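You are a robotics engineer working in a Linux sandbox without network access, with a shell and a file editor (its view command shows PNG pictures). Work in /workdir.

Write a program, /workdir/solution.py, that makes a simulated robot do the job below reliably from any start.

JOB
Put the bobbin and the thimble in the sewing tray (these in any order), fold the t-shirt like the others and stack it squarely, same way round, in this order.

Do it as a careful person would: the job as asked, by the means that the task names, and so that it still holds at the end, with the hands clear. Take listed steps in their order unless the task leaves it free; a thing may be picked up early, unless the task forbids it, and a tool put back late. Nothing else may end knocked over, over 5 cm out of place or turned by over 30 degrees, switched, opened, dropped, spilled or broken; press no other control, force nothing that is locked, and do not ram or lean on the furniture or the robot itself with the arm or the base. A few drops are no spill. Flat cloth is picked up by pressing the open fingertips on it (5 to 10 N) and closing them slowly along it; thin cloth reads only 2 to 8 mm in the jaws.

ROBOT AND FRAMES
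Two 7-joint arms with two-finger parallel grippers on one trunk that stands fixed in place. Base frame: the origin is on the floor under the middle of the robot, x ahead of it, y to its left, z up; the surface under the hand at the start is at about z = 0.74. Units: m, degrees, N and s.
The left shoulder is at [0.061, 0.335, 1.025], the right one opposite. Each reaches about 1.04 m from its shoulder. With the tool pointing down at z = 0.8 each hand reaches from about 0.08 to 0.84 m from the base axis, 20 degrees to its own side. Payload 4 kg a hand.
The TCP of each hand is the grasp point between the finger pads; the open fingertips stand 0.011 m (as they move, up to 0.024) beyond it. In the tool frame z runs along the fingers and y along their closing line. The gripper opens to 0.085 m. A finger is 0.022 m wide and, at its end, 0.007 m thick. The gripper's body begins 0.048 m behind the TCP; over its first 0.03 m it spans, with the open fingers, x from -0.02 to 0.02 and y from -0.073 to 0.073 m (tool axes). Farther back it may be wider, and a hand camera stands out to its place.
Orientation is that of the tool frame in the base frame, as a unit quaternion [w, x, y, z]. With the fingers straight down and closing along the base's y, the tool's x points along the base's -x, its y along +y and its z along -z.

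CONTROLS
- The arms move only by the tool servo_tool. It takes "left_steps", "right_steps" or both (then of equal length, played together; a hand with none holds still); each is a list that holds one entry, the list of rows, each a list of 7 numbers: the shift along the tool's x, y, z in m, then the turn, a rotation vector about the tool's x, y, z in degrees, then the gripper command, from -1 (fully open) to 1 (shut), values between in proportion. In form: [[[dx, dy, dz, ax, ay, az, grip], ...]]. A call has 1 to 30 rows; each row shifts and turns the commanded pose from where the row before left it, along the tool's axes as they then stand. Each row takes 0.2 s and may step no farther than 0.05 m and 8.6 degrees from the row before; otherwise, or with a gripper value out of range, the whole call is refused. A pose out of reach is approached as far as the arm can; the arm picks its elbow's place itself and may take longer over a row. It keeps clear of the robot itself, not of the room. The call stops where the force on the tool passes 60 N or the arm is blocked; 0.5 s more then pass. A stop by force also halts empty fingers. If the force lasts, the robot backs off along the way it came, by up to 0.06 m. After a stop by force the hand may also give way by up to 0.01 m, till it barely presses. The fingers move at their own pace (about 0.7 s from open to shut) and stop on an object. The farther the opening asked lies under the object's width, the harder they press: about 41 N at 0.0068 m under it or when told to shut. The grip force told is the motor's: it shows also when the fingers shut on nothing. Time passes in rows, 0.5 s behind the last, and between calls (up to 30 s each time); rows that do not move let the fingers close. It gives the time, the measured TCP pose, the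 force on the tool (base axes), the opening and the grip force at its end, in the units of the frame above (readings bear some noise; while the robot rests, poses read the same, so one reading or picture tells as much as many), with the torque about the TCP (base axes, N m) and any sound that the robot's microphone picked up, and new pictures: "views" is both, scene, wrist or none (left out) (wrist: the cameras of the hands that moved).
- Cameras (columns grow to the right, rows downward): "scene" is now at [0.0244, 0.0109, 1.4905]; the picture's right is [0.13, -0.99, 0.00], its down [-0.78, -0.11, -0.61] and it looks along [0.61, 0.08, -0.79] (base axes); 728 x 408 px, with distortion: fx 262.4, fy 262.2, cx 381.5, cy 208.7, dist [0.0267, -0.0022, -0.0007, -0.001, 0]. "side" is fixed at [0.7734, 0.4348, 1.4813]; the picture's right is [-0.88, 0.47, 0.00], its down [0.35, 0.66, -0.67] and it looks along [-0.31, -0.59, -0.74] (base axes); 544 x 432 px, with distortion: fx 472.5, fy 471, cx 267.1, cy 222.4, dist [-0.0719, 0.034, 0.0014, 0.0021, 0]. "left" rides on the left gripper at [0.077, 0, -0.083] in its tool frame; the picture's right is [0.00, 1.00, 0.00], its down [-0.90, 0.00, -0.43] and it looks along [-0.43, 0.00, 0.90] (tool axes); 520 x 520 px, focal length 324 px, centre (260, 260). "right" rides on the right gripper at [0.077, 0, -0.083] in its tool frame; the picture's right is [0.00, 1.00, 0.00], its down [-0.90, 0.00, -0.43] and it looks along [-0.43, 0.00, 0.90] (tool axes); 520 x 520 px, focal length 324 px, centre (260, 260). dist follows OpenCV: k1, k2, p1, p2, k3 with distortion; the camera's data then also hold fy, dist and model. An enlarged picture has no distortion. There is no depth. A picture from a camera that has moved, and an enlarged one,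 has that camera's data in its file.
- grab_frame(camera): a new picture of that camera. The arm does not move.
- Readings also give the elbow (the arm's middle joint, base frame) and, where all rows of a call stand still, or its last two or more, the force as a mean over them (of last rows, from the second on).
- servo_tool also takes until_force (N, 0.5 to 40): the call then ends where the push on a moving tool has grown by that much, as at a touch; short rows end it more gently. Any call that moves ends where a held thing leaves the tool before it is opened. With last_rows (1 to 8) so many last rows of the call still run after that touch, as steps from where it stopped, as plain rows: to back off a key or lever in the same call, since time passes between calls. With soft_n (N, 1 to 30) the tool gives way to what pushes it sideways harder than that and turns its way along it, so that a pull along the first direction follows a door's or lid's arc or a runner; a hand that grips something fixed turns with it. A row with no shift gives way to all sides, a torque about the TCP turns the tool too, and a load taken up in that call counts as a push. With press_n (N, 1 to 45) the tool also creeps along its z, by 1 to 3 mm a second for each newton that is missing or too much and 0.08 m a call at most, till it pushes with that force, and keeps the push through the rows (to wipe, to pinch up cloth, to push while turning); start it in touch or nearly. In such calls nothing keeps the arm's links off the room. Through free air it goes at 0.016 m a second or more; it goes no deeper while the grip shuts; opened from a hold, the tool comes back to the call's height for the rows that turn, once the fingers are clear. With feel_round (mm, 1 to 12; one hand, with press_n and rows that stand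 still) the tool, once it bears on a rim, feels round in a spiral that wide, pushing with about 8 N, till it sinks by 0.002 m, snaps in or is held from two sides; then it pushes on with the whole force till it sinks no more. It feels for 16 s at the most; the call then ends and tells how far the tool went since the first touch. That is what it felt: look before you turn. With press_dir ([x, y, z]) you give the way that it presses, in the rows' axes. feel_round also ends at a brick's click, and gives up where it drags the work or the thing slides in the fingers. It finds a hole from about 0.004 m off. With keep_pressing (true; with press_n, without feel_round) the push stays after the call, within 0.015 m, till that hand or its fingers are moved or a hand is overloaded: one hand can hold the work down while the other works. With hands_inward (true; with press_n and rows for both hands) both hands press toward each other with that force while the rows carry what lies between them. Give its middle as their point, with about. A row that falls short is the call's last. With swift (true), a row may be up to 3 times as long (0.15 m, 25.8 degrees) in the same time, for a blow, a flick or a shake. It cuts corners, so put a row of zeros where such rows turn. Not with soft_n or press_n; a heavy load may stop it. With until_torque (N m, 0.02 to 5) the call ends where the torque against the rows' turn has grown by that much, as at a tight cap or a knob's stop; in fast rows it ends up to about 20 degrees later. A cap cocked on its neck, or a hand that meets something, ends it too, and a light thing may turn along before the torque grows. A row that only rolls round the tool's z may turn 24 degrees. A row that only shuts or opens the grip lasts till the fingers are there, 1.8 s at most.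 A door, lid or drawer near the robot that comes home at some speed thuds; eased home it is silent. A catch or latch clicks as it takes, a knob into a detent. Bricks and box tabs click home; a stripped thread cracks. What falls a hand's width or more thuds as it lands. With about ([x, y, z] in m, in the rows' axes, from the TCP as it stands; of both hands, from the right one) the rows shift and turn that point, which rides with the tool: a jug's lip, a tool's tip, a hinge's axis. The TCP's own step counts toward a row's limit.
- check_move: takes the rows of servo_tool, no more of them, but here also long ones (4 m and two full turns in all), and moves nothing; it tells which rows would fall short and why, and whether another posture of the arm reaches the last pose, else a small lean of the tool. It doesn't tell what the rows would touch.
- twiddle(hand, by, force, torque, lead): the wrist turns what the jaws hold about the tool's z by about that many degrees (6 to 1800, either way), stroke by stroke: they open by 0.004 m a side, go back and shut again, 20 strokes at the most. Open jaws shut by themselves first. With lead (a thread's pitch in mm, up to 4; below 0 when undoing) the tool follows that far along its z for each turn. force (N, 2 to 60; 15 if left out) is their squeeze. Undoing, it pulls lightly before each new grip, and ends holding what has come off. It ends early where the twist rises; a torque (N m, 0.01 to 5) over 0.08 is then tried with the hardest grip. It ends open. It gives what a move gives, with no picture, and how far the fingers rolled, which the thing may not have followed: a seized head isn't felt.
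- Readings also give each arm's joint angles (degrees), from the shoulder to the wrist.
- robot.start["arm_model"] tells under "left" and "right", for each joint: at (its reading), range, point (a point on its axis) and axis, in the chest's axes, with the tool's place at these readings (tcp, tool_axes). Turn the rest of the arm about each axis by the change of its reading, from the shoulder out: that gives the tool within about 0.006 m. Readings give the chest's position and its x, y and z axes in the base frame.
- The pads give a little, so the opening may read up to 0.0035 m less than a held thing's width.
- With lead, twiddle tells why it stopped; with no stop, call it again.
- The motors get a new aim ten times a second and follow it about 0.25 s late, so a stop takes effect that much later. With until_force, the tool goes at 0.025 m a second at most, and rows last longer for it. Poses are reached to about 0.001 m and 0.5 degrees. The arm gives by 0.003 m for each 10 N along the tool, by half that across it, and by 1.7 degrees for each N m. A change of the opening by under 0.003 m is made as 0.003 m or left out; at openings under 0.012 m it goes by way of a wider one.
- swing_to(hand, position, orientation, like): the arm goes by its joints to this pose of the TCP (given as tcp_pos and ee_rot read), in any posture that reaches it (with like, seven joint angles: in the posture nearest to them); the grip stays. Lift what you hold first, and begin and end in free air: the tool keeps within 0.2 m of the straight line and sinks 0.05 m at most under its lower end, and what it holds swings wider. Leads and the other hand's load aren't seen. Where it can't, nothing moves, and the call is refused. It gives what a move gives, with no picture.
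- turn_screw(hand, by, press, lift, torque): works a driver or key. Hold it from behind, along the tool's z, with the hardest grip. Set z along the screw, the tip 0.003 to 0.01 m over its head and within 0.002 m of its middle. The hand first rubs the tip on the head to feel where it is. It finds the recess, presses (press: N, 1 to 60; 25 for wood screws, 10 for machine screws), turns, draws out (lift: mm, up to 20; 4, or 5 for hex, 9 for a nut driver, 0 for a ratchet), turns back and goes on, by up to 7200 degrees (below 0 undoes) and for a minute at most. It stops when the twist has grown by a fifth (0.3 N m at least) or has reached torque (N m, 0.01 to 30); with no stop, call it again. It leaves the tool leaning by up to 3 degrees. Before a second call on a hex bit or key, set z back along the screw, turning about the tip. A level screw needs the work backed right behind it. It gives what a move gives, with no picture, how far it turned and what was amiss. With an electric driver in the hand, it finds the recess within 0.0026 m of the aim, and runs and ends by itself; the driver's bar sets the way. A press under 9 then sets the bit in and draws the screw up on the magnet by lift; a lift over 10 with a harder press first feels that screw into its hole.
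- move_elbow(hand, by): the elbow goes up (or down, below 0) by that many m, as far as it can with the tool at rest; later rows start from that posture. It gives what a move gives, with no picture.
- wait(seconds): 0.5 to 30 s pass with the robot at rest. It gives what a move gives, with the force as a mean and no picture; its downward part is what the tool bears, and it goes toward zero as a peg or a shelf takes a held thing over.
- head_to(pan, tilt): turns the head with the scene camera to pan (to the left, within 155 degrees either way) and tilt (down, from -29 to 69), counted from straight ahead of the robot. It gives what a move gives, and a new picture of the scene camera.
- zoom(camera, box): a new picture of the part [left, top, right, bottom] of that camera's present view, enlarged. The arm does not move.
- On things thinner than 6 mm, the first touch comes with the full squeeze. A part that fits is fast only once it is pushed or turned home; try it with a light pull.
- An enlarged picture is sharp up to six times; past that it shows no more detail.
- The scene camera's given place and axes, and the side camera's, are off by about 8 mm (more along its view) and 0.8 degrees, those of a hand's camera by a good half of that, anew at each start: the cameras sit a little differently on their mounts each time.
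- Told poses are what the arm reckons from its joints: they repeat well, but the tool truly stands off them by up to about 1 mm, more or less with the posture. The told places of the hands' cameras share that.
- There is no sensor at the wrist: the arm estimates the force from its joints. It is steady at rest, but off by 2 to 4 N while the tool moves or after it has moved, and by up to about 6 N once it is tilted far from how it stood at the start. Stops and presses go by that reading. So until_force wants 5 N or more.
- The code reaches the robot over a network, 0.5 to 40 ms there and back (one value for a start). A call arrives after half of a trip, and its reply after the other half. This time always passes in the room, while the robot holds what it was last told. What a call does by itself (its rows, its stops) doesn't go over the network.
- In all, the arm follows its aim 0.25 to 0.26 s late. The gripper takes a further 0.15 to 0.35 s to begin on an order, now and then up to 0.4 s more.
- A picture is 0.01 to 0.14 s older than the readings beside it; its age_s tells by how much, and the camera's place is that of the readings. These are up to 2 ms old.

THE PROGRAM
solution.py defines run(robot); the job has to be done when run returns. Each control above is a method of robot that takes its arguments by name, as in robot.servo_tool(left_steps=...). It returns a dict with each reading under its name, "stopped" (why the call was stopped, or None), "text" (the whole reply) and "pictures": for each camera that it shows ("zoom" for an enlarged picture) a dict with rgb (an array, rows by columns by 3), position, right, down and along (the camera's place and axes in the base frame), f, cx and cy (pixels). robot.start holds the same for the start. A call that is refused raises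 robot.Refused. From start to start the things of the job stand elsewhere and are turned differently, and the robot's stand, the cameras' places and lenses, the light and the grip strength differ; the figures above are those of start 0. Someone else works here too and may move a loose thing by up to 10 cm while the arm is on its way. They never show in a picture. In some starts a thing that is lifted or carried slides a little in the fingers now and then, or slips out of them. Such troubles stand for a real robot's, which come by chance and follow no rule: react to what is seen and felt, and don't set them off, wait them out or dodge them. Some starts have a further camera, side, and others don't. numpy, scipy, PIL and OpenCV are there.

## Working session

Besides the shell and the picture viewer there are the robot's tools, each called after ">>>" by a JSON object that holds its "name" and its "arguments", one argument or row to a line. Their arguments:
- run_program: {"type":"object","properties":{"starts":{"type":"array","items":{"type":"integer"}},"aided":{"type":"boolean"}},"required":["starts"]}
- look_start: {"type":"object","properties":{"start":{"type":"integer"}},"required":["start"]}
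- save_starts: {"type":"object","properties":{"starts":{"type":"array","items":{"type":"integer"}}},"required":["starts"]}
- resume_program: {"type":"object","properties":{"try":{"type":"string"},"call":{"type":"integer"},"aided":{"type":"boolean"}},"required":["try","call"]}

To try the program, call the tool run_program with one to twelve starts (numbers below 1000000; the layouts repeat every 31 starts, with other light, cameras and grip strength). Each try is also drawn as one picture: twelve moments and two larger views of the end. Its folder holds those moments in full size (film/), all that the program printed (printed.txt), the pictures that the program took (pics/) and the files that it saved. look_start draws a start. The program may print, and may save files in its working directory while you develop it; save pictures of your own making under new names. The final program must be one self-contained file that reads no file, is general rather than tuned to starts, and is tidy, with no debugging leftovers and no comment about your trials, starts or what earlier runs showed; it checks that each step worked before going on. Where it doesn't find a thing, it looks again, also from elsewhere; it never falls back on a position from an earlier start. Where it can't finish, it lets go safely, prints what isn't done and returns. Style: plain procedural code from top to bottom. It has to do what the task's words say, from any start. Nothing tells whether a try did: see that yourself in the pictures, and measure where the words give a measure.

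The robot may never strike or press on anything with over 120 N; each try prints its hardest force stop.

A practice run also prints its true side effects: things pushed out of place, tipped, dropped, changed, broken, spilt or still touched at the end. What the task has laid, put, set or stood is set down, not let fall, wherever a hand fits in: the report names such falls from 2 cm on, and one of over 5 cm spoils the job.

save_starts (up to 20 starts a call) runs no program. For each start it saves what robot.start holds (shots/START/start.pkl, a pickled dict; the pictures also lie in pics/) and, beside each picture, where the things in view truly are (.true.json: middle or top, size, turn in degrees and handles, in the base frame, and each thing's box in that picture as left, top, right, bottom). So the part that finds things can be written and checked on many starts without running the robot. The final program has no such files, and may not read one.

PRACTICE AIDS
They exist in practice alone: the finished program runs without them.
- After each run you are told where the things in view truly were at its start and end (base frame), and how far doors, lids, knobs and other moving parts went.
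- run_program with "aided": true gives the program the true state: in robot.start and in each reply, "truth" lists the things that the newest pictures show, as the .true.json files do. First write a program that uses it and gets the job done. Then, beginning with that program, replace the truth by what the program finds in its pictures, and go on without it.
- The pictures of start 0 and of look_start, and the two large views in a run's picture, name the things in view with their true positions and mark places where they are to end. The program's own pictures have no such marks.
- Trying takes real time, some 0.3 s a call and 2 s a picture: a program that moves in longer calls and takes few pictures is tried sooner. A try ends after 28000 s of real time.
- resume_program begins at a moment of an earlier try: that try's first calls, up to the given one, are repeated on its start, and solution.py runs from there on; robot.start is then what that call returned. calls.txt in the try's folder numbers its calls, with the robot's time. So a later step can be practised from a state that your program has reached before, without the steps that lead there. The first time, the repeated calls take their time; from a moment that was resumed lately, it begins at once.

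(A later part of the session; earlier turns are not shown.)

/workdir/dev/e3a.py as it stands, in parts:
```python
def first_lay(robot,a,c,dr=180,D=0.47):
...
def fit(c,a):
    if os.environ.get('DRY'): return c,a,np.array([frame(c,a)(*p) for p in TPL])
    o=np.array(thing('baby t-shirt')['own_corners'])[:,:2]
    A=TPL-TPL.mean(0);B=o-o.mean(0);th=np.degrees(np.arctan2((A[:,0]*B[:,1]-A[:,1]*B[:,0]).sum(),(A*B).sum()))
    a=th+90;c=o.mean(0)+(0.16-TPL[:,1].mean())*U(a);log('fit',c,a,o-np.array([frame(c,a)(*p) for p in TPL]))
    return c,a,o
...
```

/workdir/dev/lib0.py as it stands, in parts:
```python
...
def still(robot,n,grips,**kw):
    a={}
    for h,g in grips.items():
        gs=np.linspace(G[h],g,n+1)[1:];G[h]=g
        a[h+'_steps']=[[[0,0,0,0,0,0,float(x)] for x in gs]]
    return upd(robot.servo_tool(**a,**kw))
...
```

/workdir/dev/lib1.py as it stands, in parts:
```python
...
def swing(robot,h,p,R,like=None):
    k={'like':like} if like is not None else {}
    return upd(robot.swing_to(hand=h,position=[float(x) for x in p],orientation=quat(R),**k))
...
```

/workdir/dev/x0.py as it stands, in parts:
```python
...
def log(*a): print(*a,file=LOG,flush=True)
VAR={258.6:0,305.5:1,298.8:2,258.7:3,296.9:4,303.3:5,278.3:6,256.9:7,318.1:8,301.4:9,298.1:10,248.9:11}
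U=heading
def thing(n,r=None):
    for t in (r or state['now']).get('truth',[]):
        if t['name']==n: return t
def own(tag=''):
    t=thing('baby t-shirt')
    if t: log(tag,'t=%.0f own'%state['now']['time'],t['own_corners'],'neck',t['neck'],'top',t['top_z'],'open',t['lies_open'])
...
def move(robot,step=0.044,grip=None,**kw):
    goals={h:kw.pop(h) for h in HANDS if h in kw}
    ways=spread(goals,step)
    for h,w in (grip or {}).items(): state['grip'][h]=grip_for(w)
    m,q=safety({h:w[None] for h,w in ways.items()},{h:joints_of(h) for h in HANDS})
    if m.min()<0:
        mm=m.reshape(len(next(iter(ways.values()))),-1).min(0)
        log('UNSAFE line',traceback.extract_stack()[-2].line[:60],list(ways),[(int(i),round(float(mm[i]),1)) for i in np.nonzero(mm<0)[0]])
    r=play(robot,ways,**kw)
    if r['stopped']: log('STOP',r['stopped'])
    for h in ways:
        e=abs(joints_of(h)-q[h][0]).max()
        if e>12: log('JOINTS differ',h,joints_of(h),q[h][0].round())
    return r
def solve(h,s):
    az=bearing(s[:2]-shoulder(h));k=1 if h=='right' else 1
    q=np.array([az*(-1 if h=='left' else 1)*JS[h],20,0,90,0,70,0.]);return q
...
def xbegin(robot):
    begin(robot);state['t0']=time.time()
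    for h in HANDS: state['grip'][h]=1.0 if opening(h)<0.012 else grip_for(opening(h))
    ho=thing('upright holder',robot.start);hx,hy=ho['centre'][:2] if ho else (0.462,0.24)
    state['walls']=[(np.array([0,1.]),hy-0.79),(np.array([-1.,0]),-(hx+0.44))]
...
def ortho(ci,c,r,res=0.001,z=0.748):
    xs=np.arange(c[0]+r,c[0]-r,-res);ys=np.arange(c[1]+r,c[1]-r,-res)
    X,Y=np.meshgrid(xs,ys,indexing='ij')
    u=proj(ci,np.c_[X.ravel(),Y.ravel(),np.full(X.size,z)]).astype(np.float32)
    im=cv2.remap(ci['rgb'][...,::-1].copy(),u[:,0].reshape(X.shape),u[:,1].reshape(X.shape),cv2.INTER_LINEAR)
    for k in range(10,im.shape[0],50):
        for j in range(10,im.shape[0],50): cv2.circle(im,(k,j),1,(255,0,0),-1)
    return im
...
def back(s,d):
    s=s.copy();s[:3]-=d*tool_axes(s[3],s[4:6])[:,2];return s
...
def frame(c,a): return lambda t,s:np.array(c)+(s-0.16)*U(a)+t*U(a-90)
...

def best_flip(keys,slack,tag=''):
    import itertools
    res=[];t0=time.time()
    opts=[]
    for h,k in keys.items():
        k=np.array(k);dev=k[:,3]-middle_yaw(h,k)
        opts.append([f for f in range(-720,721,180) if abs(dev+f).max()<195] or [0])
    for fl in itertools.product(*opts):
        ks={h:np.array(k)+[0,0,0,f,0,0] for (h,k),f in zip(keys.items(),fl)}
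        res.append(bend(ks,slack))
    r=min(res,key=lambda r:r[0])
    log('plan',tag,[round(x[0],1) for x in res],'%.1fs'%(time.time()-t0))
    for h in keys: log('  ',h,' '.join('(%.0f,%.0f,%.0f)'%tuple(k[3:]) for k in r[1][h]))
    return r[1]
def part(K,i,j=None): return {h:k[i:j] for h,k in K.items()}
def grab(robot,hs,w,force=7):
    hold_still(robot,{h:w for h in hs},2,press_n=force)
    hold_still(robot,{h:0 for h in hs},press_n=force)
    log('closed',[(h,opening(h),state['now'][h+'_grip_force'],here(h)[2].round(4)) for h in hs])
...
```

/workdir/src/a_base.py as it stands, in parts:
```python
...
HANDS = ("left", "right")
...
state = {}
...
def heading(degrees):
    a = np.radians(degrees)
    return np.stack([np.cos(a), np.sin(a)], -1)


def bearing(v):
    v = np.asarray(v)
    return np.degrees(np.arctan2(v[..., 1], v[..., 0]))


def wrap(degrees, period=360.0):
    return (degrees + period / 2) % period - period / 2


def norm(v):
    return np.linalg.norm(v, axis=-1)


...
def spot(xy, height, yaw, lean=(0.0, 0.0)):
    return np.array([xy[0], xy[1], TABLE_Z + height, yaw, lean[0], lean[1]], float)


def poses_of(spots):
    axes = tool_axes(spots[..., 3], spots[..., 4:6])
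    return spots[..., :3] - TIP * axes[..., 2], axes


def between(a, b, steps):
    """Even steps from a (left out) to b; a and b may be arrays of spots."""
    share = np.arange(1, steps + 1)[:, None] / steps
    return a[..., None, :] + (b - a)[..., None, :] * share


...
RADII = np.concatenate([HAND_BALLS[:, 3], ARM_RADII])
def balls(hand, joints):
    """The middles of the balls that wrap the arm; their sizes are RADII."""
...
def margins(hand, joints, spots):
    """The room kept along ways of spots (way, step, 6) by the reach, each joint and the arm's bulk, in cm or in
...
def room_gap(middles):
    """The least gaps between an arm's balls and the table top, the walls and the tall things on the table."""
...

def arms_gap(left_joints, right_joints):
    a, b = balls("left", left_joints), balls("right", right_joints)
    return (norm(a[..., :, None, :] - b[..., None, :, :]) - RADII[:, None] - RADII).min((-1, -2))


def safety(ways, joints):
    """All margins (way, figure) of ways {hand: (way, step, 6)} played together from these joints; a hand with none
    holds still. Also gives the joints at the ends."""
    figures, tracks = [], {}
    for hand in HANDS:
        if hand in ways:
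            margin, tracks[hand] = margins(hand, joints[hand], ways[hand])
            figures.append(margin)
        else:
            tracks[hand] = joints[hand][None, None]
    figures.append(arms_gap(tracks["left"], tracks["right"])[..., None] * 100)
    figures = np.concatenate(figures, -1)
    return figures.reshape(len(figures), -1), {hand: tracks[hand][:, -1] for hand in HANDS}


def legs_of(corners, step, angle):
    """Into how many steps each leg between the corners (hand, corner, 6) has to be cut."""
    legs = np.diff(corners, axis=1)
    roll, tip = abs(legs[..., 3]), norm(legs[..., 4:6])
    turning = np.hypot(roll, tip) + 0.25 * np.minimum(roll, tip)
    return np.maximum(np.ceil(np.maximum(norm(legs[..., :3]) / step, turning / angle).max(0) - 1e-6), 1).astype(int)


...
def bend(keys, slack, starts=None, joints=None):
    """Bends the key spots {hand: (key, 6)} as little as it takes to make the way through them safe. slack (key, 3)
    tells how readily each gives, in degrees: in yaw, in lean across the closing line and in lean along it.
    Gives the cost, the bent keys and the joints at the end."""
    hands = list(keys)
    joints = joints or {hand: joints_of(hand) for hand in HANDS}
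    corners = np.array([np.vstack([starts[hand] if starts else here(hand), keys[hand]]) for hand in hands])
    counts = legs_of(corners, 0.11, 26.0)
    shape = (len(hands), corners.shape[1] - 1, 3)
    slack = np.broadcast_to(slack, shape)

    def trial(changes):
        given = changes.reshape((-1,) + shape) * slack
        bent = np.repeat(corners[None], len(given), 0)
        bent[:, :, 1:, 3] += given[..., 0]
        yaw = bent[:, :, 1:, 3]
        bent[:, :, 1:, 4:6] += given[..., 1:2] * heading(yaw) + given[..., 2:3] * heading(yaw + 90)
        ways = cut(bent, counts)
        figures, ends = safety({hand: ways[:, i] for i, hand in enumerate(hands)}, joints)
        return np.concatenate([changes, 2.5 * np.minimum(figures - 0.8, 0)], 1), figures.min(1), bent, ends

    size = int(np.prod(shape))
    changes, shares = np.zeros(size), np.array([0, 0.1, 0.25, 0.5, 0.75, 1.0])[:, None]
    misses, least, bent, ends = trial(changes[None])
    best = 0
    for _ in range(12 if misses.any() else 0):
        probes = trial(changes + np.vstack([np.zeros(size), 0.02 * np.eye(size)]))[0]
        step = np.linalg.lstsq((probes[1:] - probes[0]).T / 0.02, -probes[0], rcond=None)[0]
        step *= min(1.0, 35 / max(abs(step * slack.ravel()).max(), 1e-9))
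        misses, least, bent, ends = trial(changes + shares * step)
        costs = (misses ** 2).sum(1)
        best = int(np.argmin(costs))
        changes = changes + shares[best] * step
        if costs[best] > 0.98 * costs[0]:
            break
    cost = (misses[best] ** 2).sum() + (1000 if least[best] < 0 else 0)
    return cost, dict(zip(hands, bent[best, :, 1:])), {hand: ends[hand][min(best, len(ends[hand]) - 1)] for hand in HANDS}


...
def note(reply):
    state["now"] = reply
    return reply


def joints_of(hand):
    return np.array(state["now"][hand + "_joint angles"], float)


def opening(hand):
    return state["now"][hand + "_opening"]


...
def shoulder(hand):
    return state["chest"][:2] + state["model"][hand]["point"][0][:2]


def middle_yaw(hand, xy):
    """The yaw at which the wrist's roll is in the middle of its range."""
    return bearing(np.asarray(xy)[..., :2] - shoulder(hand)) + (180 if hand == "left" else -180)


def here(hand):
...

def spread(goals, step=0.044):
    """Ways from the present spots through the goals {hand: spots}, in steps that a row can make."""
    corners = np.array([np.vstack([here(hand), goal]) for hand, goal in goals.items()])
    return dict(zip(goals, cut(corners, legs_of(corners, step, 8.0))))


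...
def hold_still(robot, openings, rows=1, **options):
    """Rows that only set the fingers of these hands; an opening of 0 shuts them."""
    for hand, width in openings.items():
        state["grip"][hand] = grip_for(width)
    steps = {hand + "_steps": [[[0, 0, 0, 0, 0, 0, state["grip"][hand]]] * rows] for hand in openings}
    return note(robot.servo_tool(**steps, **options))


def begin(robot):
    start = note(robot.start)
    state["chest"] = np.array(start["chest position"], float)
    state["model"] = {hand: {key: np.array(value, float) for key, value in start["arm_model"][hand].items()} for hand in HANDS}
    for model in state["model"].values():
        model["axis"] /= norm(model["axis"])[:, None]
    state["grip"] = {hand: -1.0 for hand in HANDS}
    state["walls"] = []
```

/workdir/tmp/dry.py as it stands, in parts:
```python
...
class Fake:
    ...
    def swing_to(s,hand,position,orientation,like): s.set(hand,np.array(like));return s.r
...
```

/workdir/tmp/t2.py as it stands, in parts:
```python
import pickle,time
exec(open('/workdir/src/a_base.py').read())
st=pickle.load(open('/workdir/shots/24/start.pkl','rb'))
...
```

View /workdir/tmp/a.png

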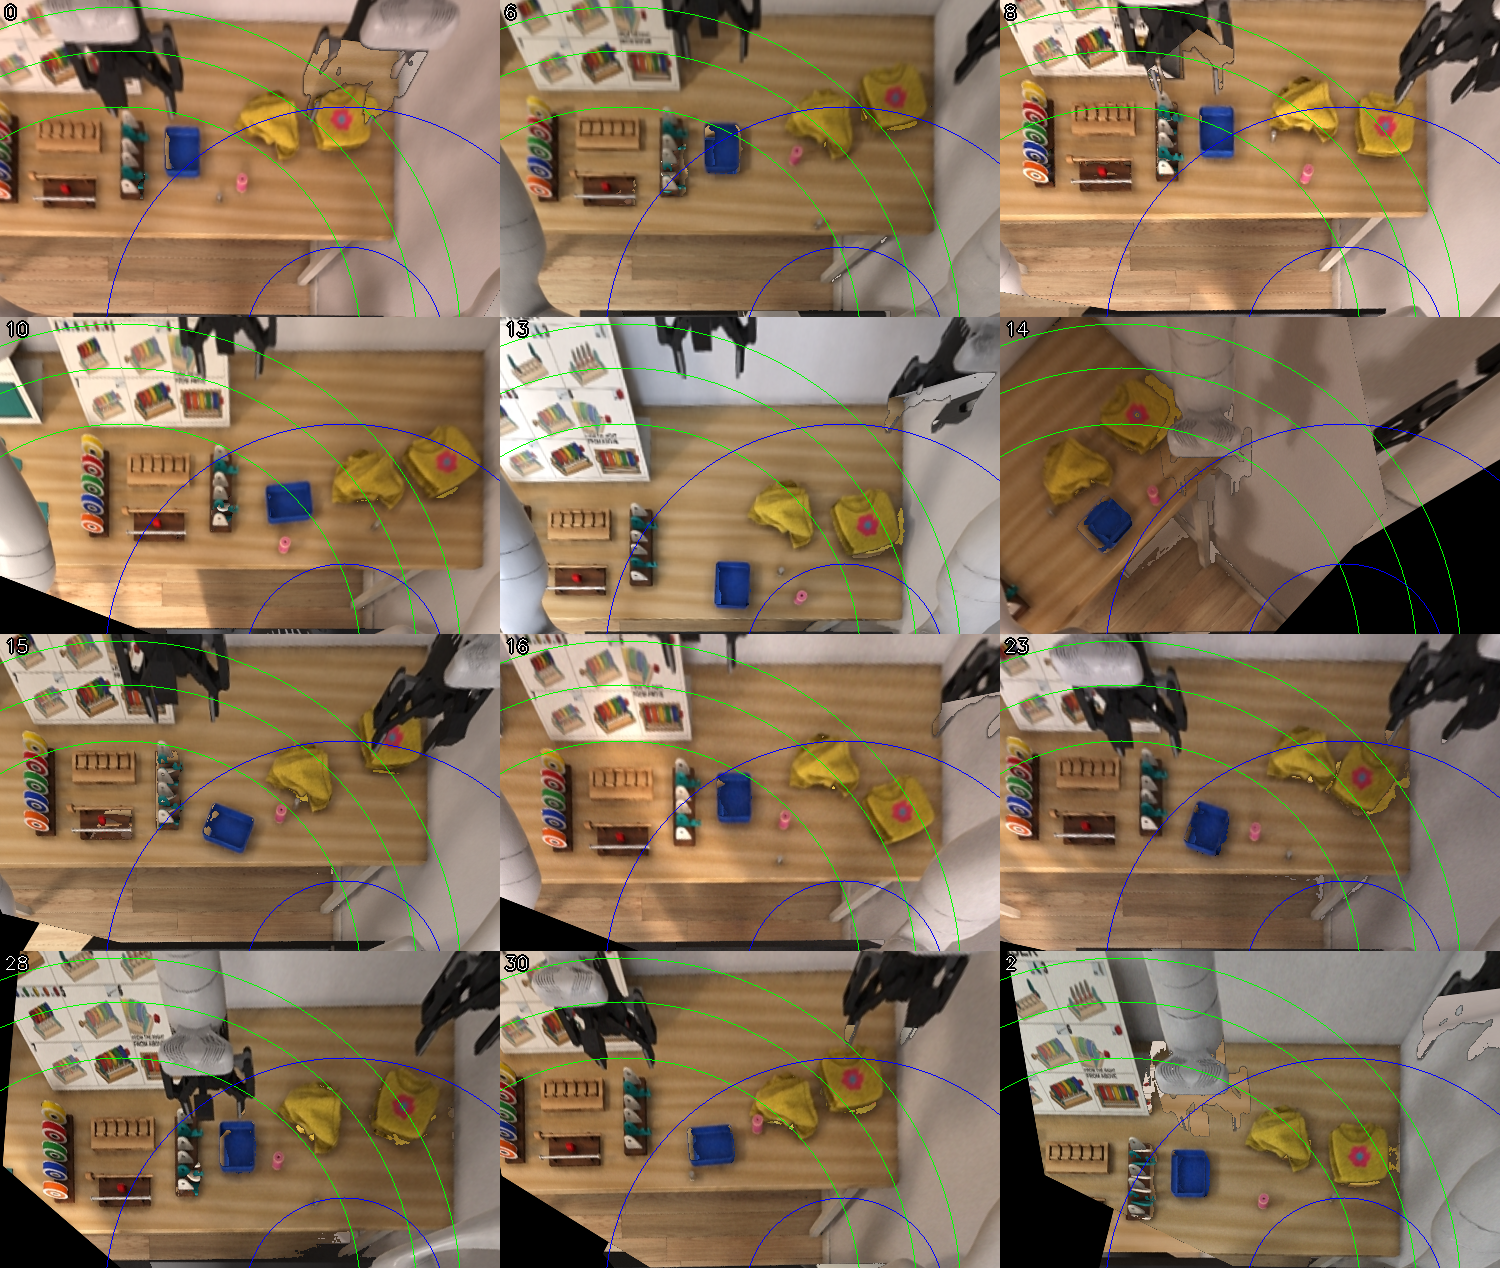

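```bash
cd /workdir; python3 - <<'E'
s=open('src/a_base.py').read()
s=s.replace('''    holds still. Also gives the joints at the ends."""''','''    holds still. Also gives the joints along the ways."""''')
s=s.replace("return figures.reshape(len(figures), -1), {hand: tracks[hand][:, -1] for hand in HANDS}","return figures.reshape(len(figures), -1), tracks")
s=s.replace("Gives the cost, the bent keys and the joints at the end.","Gives the cost, the bent keys and the joints at the keys.")
s=s.replace("{hand: ends[hand][min(best, len(ends[hand]) - 1)] for hand in HANDS}","{hand: ends[hand][best, np.cumsum(counts) - 1] for hand in hands}")
s=s.replace('''def spread(goals''','''def elbow_up(hand, where):
    """The joints that hold the hand at this spot with the elbow up."""
    side = 1 if hand == "right" else -1
    az = bearing(where[:2] - shoulder(hand))
    joints = np.array([side * az, 20, 0, 90, 0, 70, side * (where[3] - middle_yaw(hand, where))])
    first = spot(shoulder(hand) + 0.48 * heading(az), 0.2, where[3])
    return margins(hand, joints, between(first, where, 6)[None])[1][0, -1]


def spread(goals''')
open('src/a_base.py','w').write(s)
s=open('dev/x0.py').read()
s=s.replace("q[h][0]).max()","q[h][0,-1]).max()").replace("q[h][0].round())","q[h][0,-1].round())")
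i=s.index('def best_flip');j=s.index('def part(')
s=s[:i]+'''def swing(robot,h,s,q=None):
    if q is None: q=elbow_up(h,s)
    p,R=poses_of(s);x,y,z,w=Rotation.from_matrix(R).as_quat()
    tr=between(joints_of(h),q,20);o=HANDS[1-HANDS.index(h)]
    g=arms_gap(*((tr,joints_of(o)) if h=='left' else (joints_of(o),tr))).min();rg=room_gap(balls(h,tr)).min()
    if min(g,rg)<0: log('UNSAFE swing',h,g,rg)
    note(robot.swing_to(hand=h,position=p.tolist(),orientation=[w,x,y,z],like=q.tolist()))
    if abs(joints_of(h)-q).max()>12: log('swing differs',h,q.round(),joints_of(h))
def best_flip(keys,slack,tag=''):
    import itertools
    res=[];t0=time.time();opts=[]
    for h,k in keys.items():
        k=np.array(k);dev=k[:,3]-middle_yaw(h,k)
        opts.append([f for f in range(-720,721,180) if abs(dev+f).max()<185] or [0])
    for fl in itertools.product(*opts):
        ks={h:np.array(k)+[0,0,0,f,0,0] for (h,k),f in zip(keys.items(),fl)}
        J={h:joints_of(h) for h in HANDS};J.update({h:elbow_up(h,k[0]) for h,k in ks.items()})
        res.append(bend(ks,slack,{h:k[0] for h,k in ks.items()},J))
    r=min(res,key=lambda r:r[0])
    log('plan',tag,[round(float(x[0]),1) for x in res],'%.1fs'%(time.time()-t0))
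    for h in keys: log('  ',h,' '.join('(%.0f,%.0f,%.0f)'%tuple(k[3:]) for k in r[1][h]))
    return r[1],r[2]
def arrive(robot,K,Q,order=HANDS):
    for h in order:
        if h in K: swing(robot,h,K[h][0],Q[h][0])
def snap(robot,c,tag,h=0.30,r=0.26):
    move(robot,**{h:here(h)+[0,0,max(0.01,0.9-here(h)[2]),0,0,0] for h in HANDS})
    swing(robot,'right',spot([0.38,-0.36],0.25,-100));swing(robot,'left',spot([c[0]-0.05,c[1]+0.02],h,10))
    hold_still(robot,{'left':0.085},views='wrist')
    if os.environ.get('DRY'): return
    cv2.imwrite(tag+'.png',ortho(state['now']['pictures']['left'],c,r));side(robot,tag,c);own(tag)
'''+s[j:]
open('dev/x0.py','w').write(s)
E
cat > dev/e4.py <<'E'
FREE=(60,30,30);PIN=(10,15,1.5);MID=(25,25,25);END=(15,20,15)
def take_two(P,Y):
    # keys 0-3: left pinches, then right
    l,r=P['left'],P['right'];away=(r-l)/norm(r-l)*0.08
    K={'left':[spot(l,0.13,Y['left']),spot(l,0.005,Y['left']),spot(l,0.006,Y['left']),spot(l,0.006,Y['left'])],
       'right':[spot(r+away,0.14,Y['right']),spot(r+away,0.12,Y['right']),spot(r,0.06,Y['right']),spot(r,0.005,Y['right'])]}
    return K,{'left':[FREE,PIN,MID,MID],'right':[FREE,FREE,FREE,PIN]}
def do_two(robot,K,Q,w,force=7):
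    arrive(robot,K,Q)
    move(robot,grip={h:w for h in K},**part(K,1,2));grab(robot,['left'],w,force)
    move(robot,**part(K,2,4));grab(robot,['right'],w,force)
def side_fold(robot,c,a,o,sg,ts,th,hk,t1,z1,w=0.022,add=0.01):
    F=frame(c,a);tin=-sg*U(a-90)
    tip,cor=(o[2],o[1]) if sg<0 else (o[3],o[0])
    K={}
    for h,p,e,z in(('left',tip+0.014*tin,F(sg*ts,0.24),z1),('right',cor+0.012*tin+0.012*U(a),F(sg*th,0.012),0.008)):
        L=norm(e-p);top=hk*L/2+add;t=t1 if h=='left' else t1*0.7
        K[h]=[spot(p,0.12,a),spot(p,0.005,a),spot(p+(e-p)*0.2,top*0.75,a,-0.0*t*tin),spot(p+(e-p)*0.5,top+0.004,a,-0.4*t*tin),spot(p+(e-p)*0.85,top*0.6+z,a,-0.8*t*tin),spot(e,z,a,-t*tin)]
        K[h].append(back(K[h][-1],0.03));K[h].append(spot(K[h][-1],0.13,a))
    K,Q=best_flip(K,np.array([FREE,PIN,MID,MID,MID,END,END,FREE]),'side')
    arrive(robot,K,Q)
    move(robot,grip={h:w for h in K},**part(K,1,2));grab(robot,HANDS,w)
    move(robot,step=0.02,**part(K,2,6));hold_still(robot,{h:0.02 for h in K});move(robot,**part(K,6))
def strip(c,a):
    if os.environ.get('DRY'): return c,a
    t=thing('baby t-shirt');o=np.array(t['own_corners'])[:,:2];n=np.array(t['neck'][:2]);m=(o[0]+o[1])/2
    log('corners',t['corners'])
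    a=bearing(n-m);return (n+m)/2+0.003*U(a),a
def cross(robot,c,a,s0,s1,z1,t=0.058,w=0.026,t1=35):
    F=frame(c,a);d=U(a)*np.sign(s1-s0);y=a-90;top=0.115
    sgs={'left':-1,'right':1} if s0<s1 else {'left':1,'right':-1}
    K,S=take_two({h:F(sg*t,s0) for h,sg in sgs.items()},{h:y for h in sgs})
    for h,sg in sgs.items():
        p,e=F(sg*t,s0),F(sg*t,s1)
        K[h]+=[spot(p+(e-p)*0.2,top*0.62,y),spot(p+(e-p)*0.5,top,y,-0.3*t1*d),spot(p+(e-p)*0.82,top*0.55+z1,y,-0.8*t1*d),spot(e,z1,y,-t1*d)]
        K[h].append(back(K[h][-1],0.03));K[h].append(spot(K[h][-1],0.13,y,-t1*d));S[h]+=[MID,MID,MID,END,END,FREE]
    K,Q=best_flip(K,np.array([S[h] for h in K]),'cross')
    do_two(robot,K,Q,w)
    move(robot,step=0.025,**part(K,4,8));side(robot,'h3',c);hold_still(robot,{h:0.022 for h in K});move(robot,**part(K,8))
def carry(robot,c,a,s0,t,dyaw,w,force,L,pile,pa,kind):
    F=frame(c,a);inw=-U(a)*np.sign(s0-0.16);u=U(pa);v=U(pa+90)
    rot=wrap(pa-(a+180));sgs={'left':1,'right':-1};Y={h:a-90+sg*dyaw*np.sign(s0-0.16) for h,sg in sgs.items()}
    K,S=take_two({h:F(sg*t,s0) for h,sg in sgs.items()},Y)
    for h,sg in sgs.items():
        p=F(sg*t,s0);y=Y[h];m=F(0,s0)+inw*min(L*0.7,0.2)
        q=lambda along,z,lean=0:spot(pile+along*u+sg*t*v,0.04+z,y+rot,-lean*u)
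        k=[spot(p+inw*L*0.2,L*0.5,y),spot(m+sg*t*U(a-90),L+0.02,y)]
        first=pile+(0.075 if kind=='Z' else -0.085)*u
        for f in(0.33,0.66): k.append(spot(m+(first-m)*f+sg*t*U(a-90+rot*f),L+0.07,y+rot*f))
        if kind=='Z': k+=[q(0.085,L+0.02),q(0.06,L-0.03),q(-0.075,L-0.155),q(0.01,0.085,15),q(0.068,0.022,30)]
        else: k+=[q(-0.09,L+0.025),q(-0.075,L-0.012),q(-0.025,L*0.68,10),q(0.03,L*0.38,20),q(0.068,0.022,30)]
        K[h]+=k+[q(0.078,0.05,20),q(0.04,0.13)];S[h]+=[MID]*8+[END,END,FREE]
    K,Q=best_flip(K,np.array([S[h] for h in K]),'carry')
    do_two(robot,K,Q,w,force)
    move(robot,step=0.03,**part(K,4,6));side(robot,'h4',(here('left')+here('right'))/2,0.42,0.76+L/2)
    move(robot,step=0.03,**part(K,6,9));side(robot,'h5',(here('left')+here('right'))/2,0.42,0.8+L/2)
    log('held',[opening(h) for h in HANDS])
    move(robot,step=0.02,**part(K,9,13));side(robot,'h6',pile,0.35);hold_still(robot,{h:0.026 for h in K});move(robot,**part(K,13))
def experiment(robot):
    xbegin(robot)
    v=VAR[robot.start['pictures']['scene']['f']]
    log('variant',v)
    a=88;c=np.array([0.46,-0.145])
    first_lay(robot,a,c)
    c,a,o=fit(c,a);F=frame(c,a)
    ts=[-0.014,-0.025,-0.035,-0.014,-0.025,-0.014,-0.025,0.0][v]
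    t1=[45,45,45,30,45,45,30,45][v]
    hk=[0.3,0.3,0.3,0.3,0.5,0.5,0.5,0.3][v]
    side_fold(robot,c,a,o,-1,ts,0.052,hk,t1,0.011)
    side_fold(robot,c,a,o,1,ts,0.052,hk,t1,0.016)
    snap(robot,c,'s2')
    c,a=strip(c,a)
    pile=np.array([0.621,-0.421]);pa=5
    mode='44441154'[v]
    if mode=='4': cross(robot,c,a,0.014,0.285,0.016);snap(robot,c,'s3')
    if mode=='5': cross(robot,c,a,0.288,0.02,0.018);snap(robot,c,'s3')
    s0,t,dyaw,w,force=[(0.295,0.055,0,0.04,7),(0.285,0.055,0,0.03,10),(0.285,0.06,-45,0.04,8),(0.29,0.06,45,0.05,8),(0.288,0.055,0,0.03,7),(0.285,0.06,-45,0.04,7),(0.015,0.055,0,0.04,8),(0.29,0.055,0,0.055,8)][v]
    carry(robot,c,a,s0,t,dyaw,w,force,0.29 if mode=='1' else 0.15,pile,pa,'Z' if mode=='1' else 'U')
    swing(robot,'left',spot([0.45,0.1],0.3,90));swing(robot,'right',spot(pile-[0.08,-0.03],0.28,-25))
    hold_still(robot,{'right':0.085},views='wrist')
    if not os.environ.get('DRY'): cv2.imwrite('s4.png',ortho(state['now']['pictures']['right'],pile,0.16,0.0007,0.79))
    side(robot,'s4',pile,0.3);own('end')
E
cat src/a_base.py dev/x0.py dev/e3a.py dev/e4.py > solution.py; time python3 tmp/dry.py 24 86 148 179 210 2>&1 | grep -v 'closed\|home\|^end\|held'
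```

```text
variant 0
plan side [1.8, 1.8, 1.8, 1.8] 0.7s
   left (269,3,2) (268,0,1) (268,-4,-6) (268,-16,-3) (270,-24,-3) (266,-37,-6) (268,-32,-6) (268,0,0)
   right (-272,0,0) (-272,0,0) (-272,0,0) (-272,-13,0) (-272,-25,1) (-272,-31,1) (-272,-31,1) (-272,0,0)
plan side [0.1, 0.1, 0.4, 0.4] 1.2s
   left (88,2,-1) (88,0,2) (88,0,0) (88,18,-1) (88,36,-1) (88,45,-2) (88,45,-2) (88,0,0)
   right (-92,-0,0) (-92,0,0) (-92,0,0) (-92,13,-0) (-92,25,-1) (-92,31,-1) (-92,29,-2) (-92,0,0)
plan cross [2.8, 1249.1, 1844.6, 1310.3] 1.9s
   left (0,2,-1) (-2,0,-0) (-3,2,2) (-1,14,-1) (-1,10,1) (-1,10,-14) (-2,13,-24) (-1,9,-34) (-1,11,-35) (3,8,-39)
   right (-182,-1,1) (-182,0,-0) (-181,-3,0) (-182,-4,0) (-183,-10,-0) (-182,-3,-9) (-182,-7,-33) (-182,-10,-34) (-182,-9,-32) (-174,-7,-27)
UNSAFE swing left -0.06357769971952618 0.1927744212761601
UNSAFE swing right -0.050719964500083474 0.10643745252698965
UNSAFE line  ['left', 'right'] [(22, -0.4)]
UNSAFE line  ['left', 'right'] [(22, -0.6)]
UNSAFE line  ['left', 'right'] [(17, -0.4)]
plan carry [1402.9, 1117.1] 2.3s
   left (178,-0,0) (178,-0,-0) (178,-4,-0) (177,-3,-4) (178,-14,-1) (175,-13,-8) (206,-5,-13) (240,7,-15) (276,8,-30) (277,10,-27) (274,15,-28) (275,15,-34) (285,12,-46) (283,16,-44) (275,26,-29)
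   right (-182,0,-0) (-182,-0,-0) (-179,11,-3) (-182,-4,0) (-184,20,1) (-190,14,9) (-156,3,11) (-124,-6,12) (-86,-6,-11) (-86,-4,-11) (-84,-11,-9) (-86,-18,-6) (-84,-13,-9) (-84,-10,-6) (-81,3,-4)
UNSAFE swing right -0.009956001400249555 0.12024751420920514
UNSAFE line  ['left', 'right'] [(22, -4.2)]
UNSAFE line  ['left', 'right'] [(22, -3.3)]
variant 2
plan side [1.9, 1.9, 1.9, 1.9] 1.4s
   left (88,0,0) (88,-0,0) (88,0,0) (88,-18,1) (88,-35,1) (89,-36,-9) (89,-33,-12) (88,0,0)
   right (-272,0,0) (-272,0,0) (-272,0,0) (-272,-13,0) (-272,-25,1) (-272,-31,1) (-272,-31,1) (-272,0,0)
plan side [0.1, 0.1, 1.0, 0.9] 1.0s
   left (88,2,-1) (88,0,2) (88,0,0) (88,18,-1) (88,36,-1) (88,45,-2) (88,45,-2) (88,0,0)
   right (-92,-0,0) (-92,0,0) (-92,0,0) (-92,13,-0) (-92,25,-1) (-92,31,-1) (-92,29,-2) (-92,0,0)
plan cross [2.8, 1249.5, 1845.2, 1505.8] 1.7s
   left (-1,2,-1) (-2,0,-0) (-2,2,1) (-2,14,-1) (-2,9,5) (-1,7,-14) (-1,15,-27) (-1,6,-38) (-3,14,-32) (6,5,-41)
   right (-182,-1,1) (-182,-0,0) (-180,-3,1) (-182,-4,0) (-183,-10,-2) (-181,-4,-8) (-180,-3,-22) (-182,-11,-34) (-183,-5,-36) (-172,-7,-28)
UNSAFE swing left -0.062391405404310346 0.19323524943988676
UNSAFE swing right -0.051564386015081225 0.10606240995786341
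UNSAFE line  ['left', 'right'] [(22, -0.4)]
UNSAFE line  ['left', 'right'] [(22, -1.1)]
UNSAFE line  ['left', 'right'] [(17, -0.4)]
plan carry [44.7] 1.5s
   left (133,0,0) (133,0,0) (133,-1,-1) (132,-7,5) (132,-5,0) (132,-7,1) (164,0,-10) (196,6,-17) (233,11,-26) (231,14,-24) (233,10,-31) (231,13,-36) (231,16,-38) (232,20,-37) (230,21,-32)
   right (-137,0,-0) (-137,0,-0) (-137,3,3) (-136,0,0) (-133,4,-1) (-133,5,-2) (-97,9,-1) (-69,5,2) (-38,-1,-6) (-38,-1,-5) (-40,-13,-5) (-40,-18,-2) (-39,-14,-8) (-40,-10,-5) (-40,0,0)
UNSAFE line  ['left', 'right'] [(22, -0.5)]
variant 4
plan side [1.7, 1.7, 1.7, 1.7] 1.0s
   left (89,2,1) (88,0,0) (88,0,-3) (88,-17,-3) (89,-30,-0) (87,-36,-8) (88,-33,-10) (88,0,0)
   right (-272,0,0) (-272,0,0) (-272,0,0) (-272,-13,0) (-272,-25,1) (-272,-31,1) (-272,-31,1) (-272,0,0)
plan side [0.1, 0.0, 0.7, 0.6] 2.1s
   left (88,2,-1) (88,0,0) (88,0,0) (88,18,-1) (88,36,-1) (88,45,-2) (88,45,-2) (88,0,0)
   right (-92,-0,0) (-92,0,0) (-92,0,0) (-92,13,-0) (-92,25,-1) (-92,31,-1) (-92,29,-2) (-92,0,0)
plan carry [1127.6, 1082.4] 6.7s
   left (178,-0,-0) (178,-0,0) (178,1,1) (167,-18,-17) (179,-9,-6) (178,1,-18) (212,16,-25) (244,27,-30) (274,35,-41) (276,33,-35) (280,10,-29) (273,17,-30) (287,13,-44) (284,16,-43) (268,26,-28)
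   right (-182,1,-0) (-184,-0,-0) (-185,18,-4) (-187,5,-0) (-188,9,5) (-188,9,15) (-154,9,6) (-118,-2,13) (-85,10,-5) (-85,3,-6) (-88,-6,-11) (-84,-21,-6) (-83,-13,-9) (-84,-10,-8) (-82,0,-6)
UNSAFE swing right -0.009709533225941015 0.12016851714132297
UNSAFE line  ['left', 'right'] [(22, -1.1)]
UNSAFE line  ['left', 'right'] [(22, -1.3)]
variant 5
plan side [1.6, 1.6, 1.6, 1.6] 0.7s
   left (269,3,2) (268,0,1) (268,-0,-5) (268,-17,-4) (269,-26,-2) (266,-37,-6) (268,-33,-7) (268,0,0)
   right (-272,0,0) (-272,0,0) (-272,0,0) (-272,-13,0) (-272,-25,1) (-272,-31,1) (-272,-31,1) (-272,0,0)
plan side [0.1, 0.1, 0.5, 0.5] 1.0s
   left (88,2,-1) (88,0,2) (88,0,0) (88,18,-1) (88,36,-1) (88,45,-2) (88,45,-2) (88,0,0)
   right (-92,-0,0) (-92,0,0) (-92,0,0) (-92,13,-0) (-92,25,-1) (-92,31,-1) (-92,29,-2) (-92,0,0)
plan carry [1075.0] 1.3s
   left (133,0,0) (133,0,0) (133,-2,-1) (131,-7,0) (132,-9,10) (130,2,-18) (166,15,-26) (199,24,-32) (231,36,-39) (228,31,-35) (232,15,-23) (231,11,-33) (231,16,-38) (232,20,-37) (233,23,-29)
   right (-137,0,-0) (-138,0,-0) (-137,3,2) (-136,1,1) (-134,6,1) (-133,12,4) (-103,4,3) (-72,-2,5) (-38,10,-4) (-40,2,-1) (-40,-1,-2) (-40,-20,-2) (-39,-13,-9) (-40,-10,-5) (-40,-1,-0)
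UNSAFE line  ['left', 'right'] [(22, -0.5)]
UNSAFE line  ['left', 'right'] [(22, -0.0)]
UNSAFE line  ['left', 'right'] [(20, -0.1)]
variant 6
plan side [0.0, 0.0, 0.0, 0.0] 0.9s
   left (88,-0,0) (88,0,0) (88,0,0) (88,-12,0) (88,-24,1) (88,-30,1) (88,-28,-1) (88,0,0)
   right (-272,0,0) (-272,0,0) (-272,0,0) (-272,-8,0) (-272,-17,1) (-272,-21,1) (-272,-21,1) (-272,0,0)
plan side [0.0, 0.0, 0.2, 0.2] 1.6s
   left (88,2,-1) (88,0,2) (88,0,0) (88,12,-0) (88,24,-1) (88,30,-1) (88,30,-1) (88,0,0)
   right (-272,0,0) (-272,0,0) (-272,0,0) (-272,8,-0) (-272,17,-1) (-272,21,-1) (-272,21,-1) (-272,0,0)
plan cross [1425.2, 1758.9, 1385.4, 1114.9] 3.1s
   left (178,1,1) (178,0,-0) (178,-1,-1) (178,-11,0) (178,-0,-1) (177,-0,8) (175,6,1) (171,8,-1) (169,8,-4) (163,10,-9)
   right (-2,-0,-1) (-3,2,-2) (-7,9,-3) (-2,7,-0) (-1,14,16) (-4,10,18) (-9,3,19) (-8,10,16) (-9,9,14) (-22,9,17)
UNSAFE line  ['left', 'right'] [(0, -1.4), (18, -1.4), (22, -0.8)]
JOINTS differ left [ 56.6  82.8   4.2   5.2   2.3  87.1 -47.2] [ 57.  77.   4.  19.   3.  79. -48.]
UNSAFE line  ['left', 'right'] [(0, -1.3), (18, -1.2)]
UNSAFE line  ['left', 'right'] [(0, -0.4), (18, -1.5)]
UNSAFE swing left -0.023191301753880737 0.19758999375719208
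plan carry [1082.9, 1352.9] 2.6s
   left (-9,4,-12) (-6,14,-2) (-8,-4,-14) (-1,-4,-15) (-4,-7,-13) (-5,-8,-8) (26,-1,-16) (67,9,-18) (96,14,-26) (98,17,-23) (95,14,-29) (97,14,-36) (105,12,-46) (103,16,-44) (94,25,-30)
   right (-190,1,3) (-199,7,8) (-182,7,-0) (-182,5,-0) (-184,8,9) (-186,7,11) (-152,5,13) (-126,-6,7) (-92,-6,-9) (-91,-10,-11) (-86,-7,-9) (-80,-18,-7) (-85,-13,-9) (-84,-10,-6) (-92,-13,-7)
UNSAFE swing right -0.024168382726366202 0.10906496898498384
UNSAFE line  ['left', 'right'] [(22, -0.9)]
UNSAFE line  ['left', 'right'] [(22, -0.5)]
real	0m38.993s
user	0m54.356s
sys	0m0.873s
```

```bash
cd /workdir; python3 - <<'E'
s=open('src/a_base.py').read()
s=s.replace('''def begin(robot):''','''def rest_spot(hand):
    return spot(shoulder(hand) + [0.34, -0.05 if hand == "left" else 0.0], 0.27, 90 if hand == "left" else -90)


def travel(robot, goals):
    """Swings empty hands to the goals {hand: (spot, joints)}, by way of their rests where the way is not clear."""
    goals = {hand: goal for hand, goal in goals.items() if abs(goal[1] - joints_of(hand)).max() > 1.5}
    plans = []
    for resting in ([], ["left"], ["right"], ["left", "right"], ["right", "left"]):
        for order in (HANDS, HANDS[::-1]):
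            swings = [(hand, rest_spot(hand), elbow_up(hand, rest_spot(hand))) for hand in resting]
            swings += [(hand, *goals[hand]) for hand in order if hand in goals]
            joints, least = {hand: joints_of(hand) for hand in HANDS}, 0.012
            for hand, _, end in swings:
                way = {**joints, hand: between(joints[hand], end, 24)}
                least = min(least, arms_gap(way["left"], way["right"])[2:-2].min(), room_gap(balls(hand, way[hand]))[2:-2].min())
                joints[hand] = end
            plans.append((0.002 * len(swings) - least, swings))
    for hand, where, joints in min(plans, key=lambda plan: plan[0])[1]:
        place, axes = poses_of(where)
        x, y, z, w = Rotation.from_matrix(axes).as_quat()
        note(robot.swing_to(hand=hand, position=place.tolist(), orientation=[w, x, y, z], like=joints.tolist()))
    return min(plan[0] for plan in plans)


def begin(robot):''')
open('src/a_base.py','w').write(s)
s=open('dev/x0.py').read()
s=s.replace('''    for h in order:
        if h in K: swing(robot,h,K[h][0],Q[h][0])
''','''    m=travel(robot,{h:(K[h][0],Q[h][0]) for h in K})
    if m>0: log('UNSAFE travel',m)
    for h in K:
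        if abs(joints_of(h)-Q[h][0]).max()>12: log('swing differs',h,Q[h][0].round(),joints_of(h))
def goto(robot,**S): arrive(robot,{h:[s] for h,s in S.items()},{h:[elbow_up(h,s)] for h,s in S.items()})
''')
s=s.replace('''    move(robot,**{h:here(h)+[0,0,max(0.01,0.9-here(h)[2]),0,0,0] for h in HANDS})
    swing(robot,'right',spot([0.38,-0.36],0.25,-100));swing(robot,'left',spot([c[0]-0.05,c[1]+0.02],h,10))
''','''    goto(robot,right=spot([0.38,-0.38],0.25,-100),left=spot([c[0]-0.05,c[1]+0.02],h,10))
''')
s=s.replace("traceback.extract_stack()[-2].line[:60]","traceback.extract_stack()[-2].name,traceback.extract_stack()[-2].line[:50]")
open('dev/x0.py','w').write(s)
s=open('dev/e4.py').read()
s=s.replace("away=(r-l)/norm(r-l)*0.08","away=(r-l)/norm(r-l)*0.05+[0,-0.07]")
s=s.replace("swing(robot,'left',spot([0.45,0.1],0.3,90));swing(robot,'right',spot(pile-[0.08,-0.03],0.28,-25))","goto(robot,left=spot([0.45,0.1],0.3,90),right=spot(pile-[0.08,-0.03],0.28,-25))")
s=s.replace("K[h]+=k+[q(0.078,0.05,20),q(0.04,0.13)]","K[h]+=k+[q(0.072,0.05,20),q(0.04,0.13)+[*(sg*0.03*v),0,0,0,0]]")
s=s.replace("spot(K[h][-1],0.13,y,-t1*d)","spot(K[h][-1][:2]+sg*0.03*U(a-90),0.13,y,-t1*d*0.5)")
s=s.replace("(0.015,0.055,0,0.04,8)","(0.015,0.058,45,0.04,8)").replace("(0.288,0.055,0,0.03,7)","(0.288,0.06,0,0.03,7)").replace("(0.295,0.055,0,0.04,7),(0.285,0.055,0,0.03,10)","(0.295,0.06,0,0.04,7),(0.285,0.06,0,0.03,10)").replace("(0.29,0.055,0,0.055,8)","(0.29,0.06,0,0.055,8)")
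open('dev/e4.py','w').write(s)
E
cat src/a_base.py dev/x0.py dev/e3a.py dev/e4.py > solution.py; time python3 tmp/dry.py 24 117 148 210 2>&1 | grep -v 'closed\|home\|^end\|held\|^   '
```

```text
variant 0
plan side [1.8, 1.8, 1.8, 1.8] 0.7s
plan side [0.1, 0.1, 0.4, 0.4] 1.3s
plan cross [3.4, 1191.2, 1766.0, 1390.8] 2.0s
UNSAFE line do_two  ['left', 'right'] [(22, -0.5)]
UNSAFE line cross  ['left', 'right'] [(22, -0.7)]
plan carry [1103.1, 1175.0] 3.3s
UNSAFE line do_two  ['left', 'right'] [(22, -3.4)]
UNSAFE line carry  ['left', 'right'] [(22, -3.0)]
UNSAFE line carry  ['left', 'right'] [(22, -2.0)]
UNSAFE line carry  ['left', 'right'] [(20, -1.4)]
UNSAFE travel 0.0053645914935726725
variant 3
plan side [0.0, 0.0, 0.0, 0.0] 1.0s
plan side [0.0, 0.0, 0.3, 0.3] 1.0s
plan cross [3.3, 1197.9, 1765.9, 1627.6] 1.5s
UNSAFE line do_two  ['left', 'right'] [(22, -0.5)]
UNSAFE line cross  ['left', 'right'] [(22, -0.7)]
plan carry [31.7] 1.6s
UNSAFE line do_two  ['left', 'right'] [(22, -0.2)]
UNSAFE line carry  ['left', 'right'] [(22, -0.2)]
variant 4
plan side [1.7, 1.7, 1.7, 1.7] 0.8s
plan side [0.1, 0.0, 0.7, 0.6] 1.4s
plan carry [1284.8, 1188.3] 3.3s
UNSAFE line do_two  ['left', 'right'] [(22, -4.1)]
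UNSAFE line carry  ['left', 'right'] [(22, -1.8)]
UNSAFE line carry  ['left', 'right'] [(0, -0.5), (17, -0.0), (22, -0.2)]
UNSAFE line carry  ['left', 'right'] [(0, -1.1), (20, -0.8)]
UNSAFE line carry  ['left', 'right'] [(20, -1.6)]
UNSAFE travel 0.008552858545671187
variant 6
plan side [0.0, 0.0, 0.0, 0.0] 0.8s
plan side [0.0, 0.0, 0.2, 0.2] 1.6s
plan cross [1255.2, 2462.9, 1363.3, 1372.6] 3.0s
UNSAFE line do_two  ['left', 'right'] [(22, -3.6)]
UNSAFE line cross  ['left', 'right'] [(0, -0.6), (20, -4.0), (22, -8.9)]
UNSAFE line cross  ['left', 'right'] [(0, -0.4), (20, -1.9), (22, -1.6)]
plan carry [1110.0, 1202.7, 45.4, 44.3] 5.9s
UNSAFE line do_two  ['left', 'right'] [(22, -0.0)]
real	0m38.512s
user	0m53.816s
sys	0m0.909s
```

```bash
cd /workdir; python3 - <<'E'
s=open('src/a_base.py').read()
s=s.replace('''def arms_gap(left_joints, right_joints):
    a, b = balls("left", left_joints), balls("right", right_joints)
    return (norm(a[..., :, None, :] - b[..., None, :, :]) - RADII[:, None] - RADII).min((-1, -2))
''','''def arms_gap(left_joints, right_joints):
    """The gap between each ball of either arm and the other arm."""
    a, b = balls("left", left_joints), balls("right", right_joints)
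    squares = (a * a).sum(-1)[..., :, None] + (b * b).sum(-1)[..., None, :] - 2 * a @ np.swapaxes(b, -1, -2)
    gaps = np.sqrt(np.maximum(squares, 0)) - RADII[:, None] - RADII
    return np.concatenate([gaps.min(-1), gaps.min(-2)], -1)
''')
s=s.replace('''arms_gap(tracks["left"], tracks["right"])[..., None] * 100''','''arms_gap(tracks["left"], tracks["right"]) * 100''')
s=s.replace("range(12 if","range(20 if").replace("0.98 * costs[0]","0.99 * costs[0]").replace("[0, 0.1, 0.25, 0.5, 0.75, 1.0]","[0, 0.03, 0.1, 0.25, 0.5, 0.75, 1.0]").replace("2.5 * np.minimum(figures - 0.8, 0)","1.5 * np.minimum(figures - 1.0, 0)").replace("legs_of(corners, 0.11, 26.0)","legs_of(corners, 0.08, 22.0)")
s=s.replace('''        step = np.linalg.lstsq((probes[1:] - probes[0]).T / 0.02, -probes[0], rcond=None)[0]
''','''        slopes = (probes[1:] - probes[0]) / 0.02
        step = np.linalg.solve(slopes @ slopes.T + 0.5 * np.eye(size), -slopes @ probes[0])
''')
open('src/a_base.py','w').write(s)
E
cat src/a_base.py dev/x0.py dev/e3a.py dev/e4.py > solution.py; time python3 tmp/dry.py 24 148 210 2>&1 | grep -v 'closed\|home\|^end\|held' | grep -v '^   .*(88\|^   .*(-272\|^   .*(-92\|^   .*(268'
```

```text
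variant 0
plan side [1.5, 1.5, 1.3, 1.3] 1.5s
plan side [0.1, 0.1, 0.8, 0.8] 1.4s
plan cross [4.8, 30.6, 11.9, 1079.0] 6.2s
   left (0,1,-2) (-2,0,-0) (-3,1,2) (-2,13,8) (-2,9,7) (2,9,-19) (1,10,-36) (7,-13,-44) (2,5,-41) (-8,7,-20)
   right (-182,-0,-0) (-182,-0,-0) (-184,-4,-1) (-182,-6,0) (-181,-10,0) (-179,-6,-3) (-178,4,-14) (-179,-9,-30) (-178,-11,-29) (-184,-0,-31)
UNSAFE line do_two  ['left', 'right'] [(28, -0.1), (47, -0.1)]
UNSAFE line cross  ['left', 'right'] [(28, -0.0), (30, -0.1), (47, -0.1)]
UNSAFE line cross  ['left', 'right'] [(28, -0.1), (47, -0.1)]
plan carry [45.7, 40.3] 4.8s
   left (178,-0,-0) (178,-0,0) (180,-2,5) (173,-13,-20) (181,-25,-2) (174,-15,-5) (210,-4,-13) (239,9,-14) (281,11,-27) (280,11,-26) (273,16,-26) (273,15,-34) (286,12,-46) (283,15,-43) (271,24,-24)
   right (-182,-0,0) (-181,1,-8) (-169,12,1) (-184,3,-0) (-187,1,7) (-216,-7,-3) (-165,6,8) (-124,-6,12) (-89,-8,-14) (-85,-8,-13) (-84,-10,-12) (-84,-18,-10) (-83,-12,-10) (-84,-11,-9) (-73,-1,-21)
UNSAFE line do_two  ['left', 'right'] [(28, -2.2), (46, -2.2)]
variant 4
plan side [1.5, 1.5, 1.5, 1.5] 2.6s
plan side [0.1, 0.1, 0.8, 0.8] 1.4s
plan carry [1151.8, 47.5] 3.3s
   left (178,-0,-0) (178,-1,0) (179,-2,3) (172,-28,-9) (181,-27,-11) (170,5,-16) (214,14,-27) (248,24,-32) (273,38,-37) (274,33,-33) (280,10,-27) (274,16,-31) (286,12,-45) (282,14,-43) (278,23,-24)
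   right (-182,-0,0) (-182,1,-0) (-159,9,2) (-183,-7,0) (-188,-10,1) (-195,14,9) (-152,2,10) (-118,-1,0) (-83,10,-8) (-84,1,-9) (-85,-9,-14) (-85,-15,-11) (-83,-13,-10) (-84,-11,-9) (-68,-2,-20)
UNSAFE line do_two  ['left', 'right'] [(28, -2.1), (46, -2.1)]
variant 6
plan side [0.0, 0.0, 0.0, 0.0] 1.0s
plan side [0.0, 0.0, 0.1, 0.1] 2.4s
plan cross [1054.5, 35.1, 37.6, 43.0] 6.3s
   left (-2,0,-0) (-2,-1,0) (-1,-10,5) (-0,6,13) (5,9,13) (-5,-10,-2) (-15,1,-5) (-26,7,-6) (-28,10,-7) (-17,20,-7)
   right (-2,0,-0) (-2,0,4) (28,7,7) (-1,22,-0) (15,33,6) (-2,7,21) (-2,12,18) (-4,12,15) (-5,13,13) (-6,3,9)
UNSAFE line cross  ['left', 'right'] [(20, -0.5), (27, -0.8), (47, -0.8)]
UNSAFE line cross  ['left', 'right'] [(20, -1.2)]
plan carry [50.4, 61.5, 47.7, 47.4] 6.7s
   left (132,8,-10) (133,7,-7) (126,-1,-14) (113,-7,-20) (121,-5,-13) (122,-7,-11) (157,1,-15) (193,12,-16) (232,15,-25) (231,15,-24) (232,12,-31) (232,14,-36) (230,17,-39) (231,20,-37) (237,21,-27)
   right (-137,0,-0) (-132,3,-0) (-127,-0,-4) (-129,-2,-2) (-129,6,-3) (-133,6,3) (-101,8,9) (-71,2,5) (-38,-1,-6) (-38,-1,-5) (-39,-11,-4) (-40,-17,-2) (-39,-12,-7) (-41,-10,-3) (-35,4,-12)
real	0m44.064s
user	0m50.732s
sys	0m0.761s
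```

```bash
cd /workdir; sed -i 's/counts = legs_of(corners, 0.08, 22.0)/counts = np.maximum(legs_of(corners, 0.09, 24.0), 2)/' src/a_base.py; sed -i "s/spot(l,0.006,Y\['left'\]),spot(l,0.006,Y\['left'\])/spot(l,0.012,Y['left']),spot(l,0.012,Y['left'])/" dev/e4.py
cat src/a_base.py dev/x0.py dev/e3a.py dev/e4.py > solution.py; (python3 tmp/dry.py 24 55 86 117 > tmp/d1.txt 2>&1 & python3 tmp/dry.py 148 179 210 241 > tmp/d2.txt 2>&1; wait); cat tmp/d1.txt tmp/d2.txt | grep  'variant\|UNSAFE\|plan c\|Error\|differ'
```

```text
variant 0
plan cross [8.8, 14.7, 10.9, 19.8] 8.3s
plan carry [45.2, 43.1] 8.2s
UNSAFE line do_two  ['left', 'right'] [(28, -0.3), (46, -0.3)]
variant 1
plan cross [4.0, 14.4, 12.9, 22.1] 8.8s
UNSAFE line cross  ['left', 'right'] [(28, -0.0), (47, -0.0)]
plan carry [66.5, 51.1] 6.7s
variant 2
plan cross [11.3, 20.7, 17.0, 21.7] 7.1s
plan carry [46.2, 42.6] 3.9s
variant 3
plan cross [8.6, 13.0, 8.4, 1049.1] 8.4s
UNSAFE line cross  ['left', 'right'] [(27, -0.3), (47, -0.3)]
plan carry [30.9] 2.3s
variant 4
plan carry [1121.5, 49.3] 6.6s
UNSAFE line do_two  ['left', 'right'] [(35, -0.1), (52, -0.1)]
variant 5
plan carry [52.4, 63.8] 6.5s
variant 6
plan cross [1535.1, 52.0, 42.0, 30.9] 8.0s
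UNSAFE line cross  ['left', 'right'] [(18, -2.7)]
UNSAFE line cross  ['left', 'right'] [(18, -2.7)]
plan carry [51.5, 55.8, 49.0, 49.0] 13.2s
variant 7
plan cross [3.5, 16.8, 10.3, 23.3] 8.6s
plan carry [48.9, 45.0] 8.3s
```

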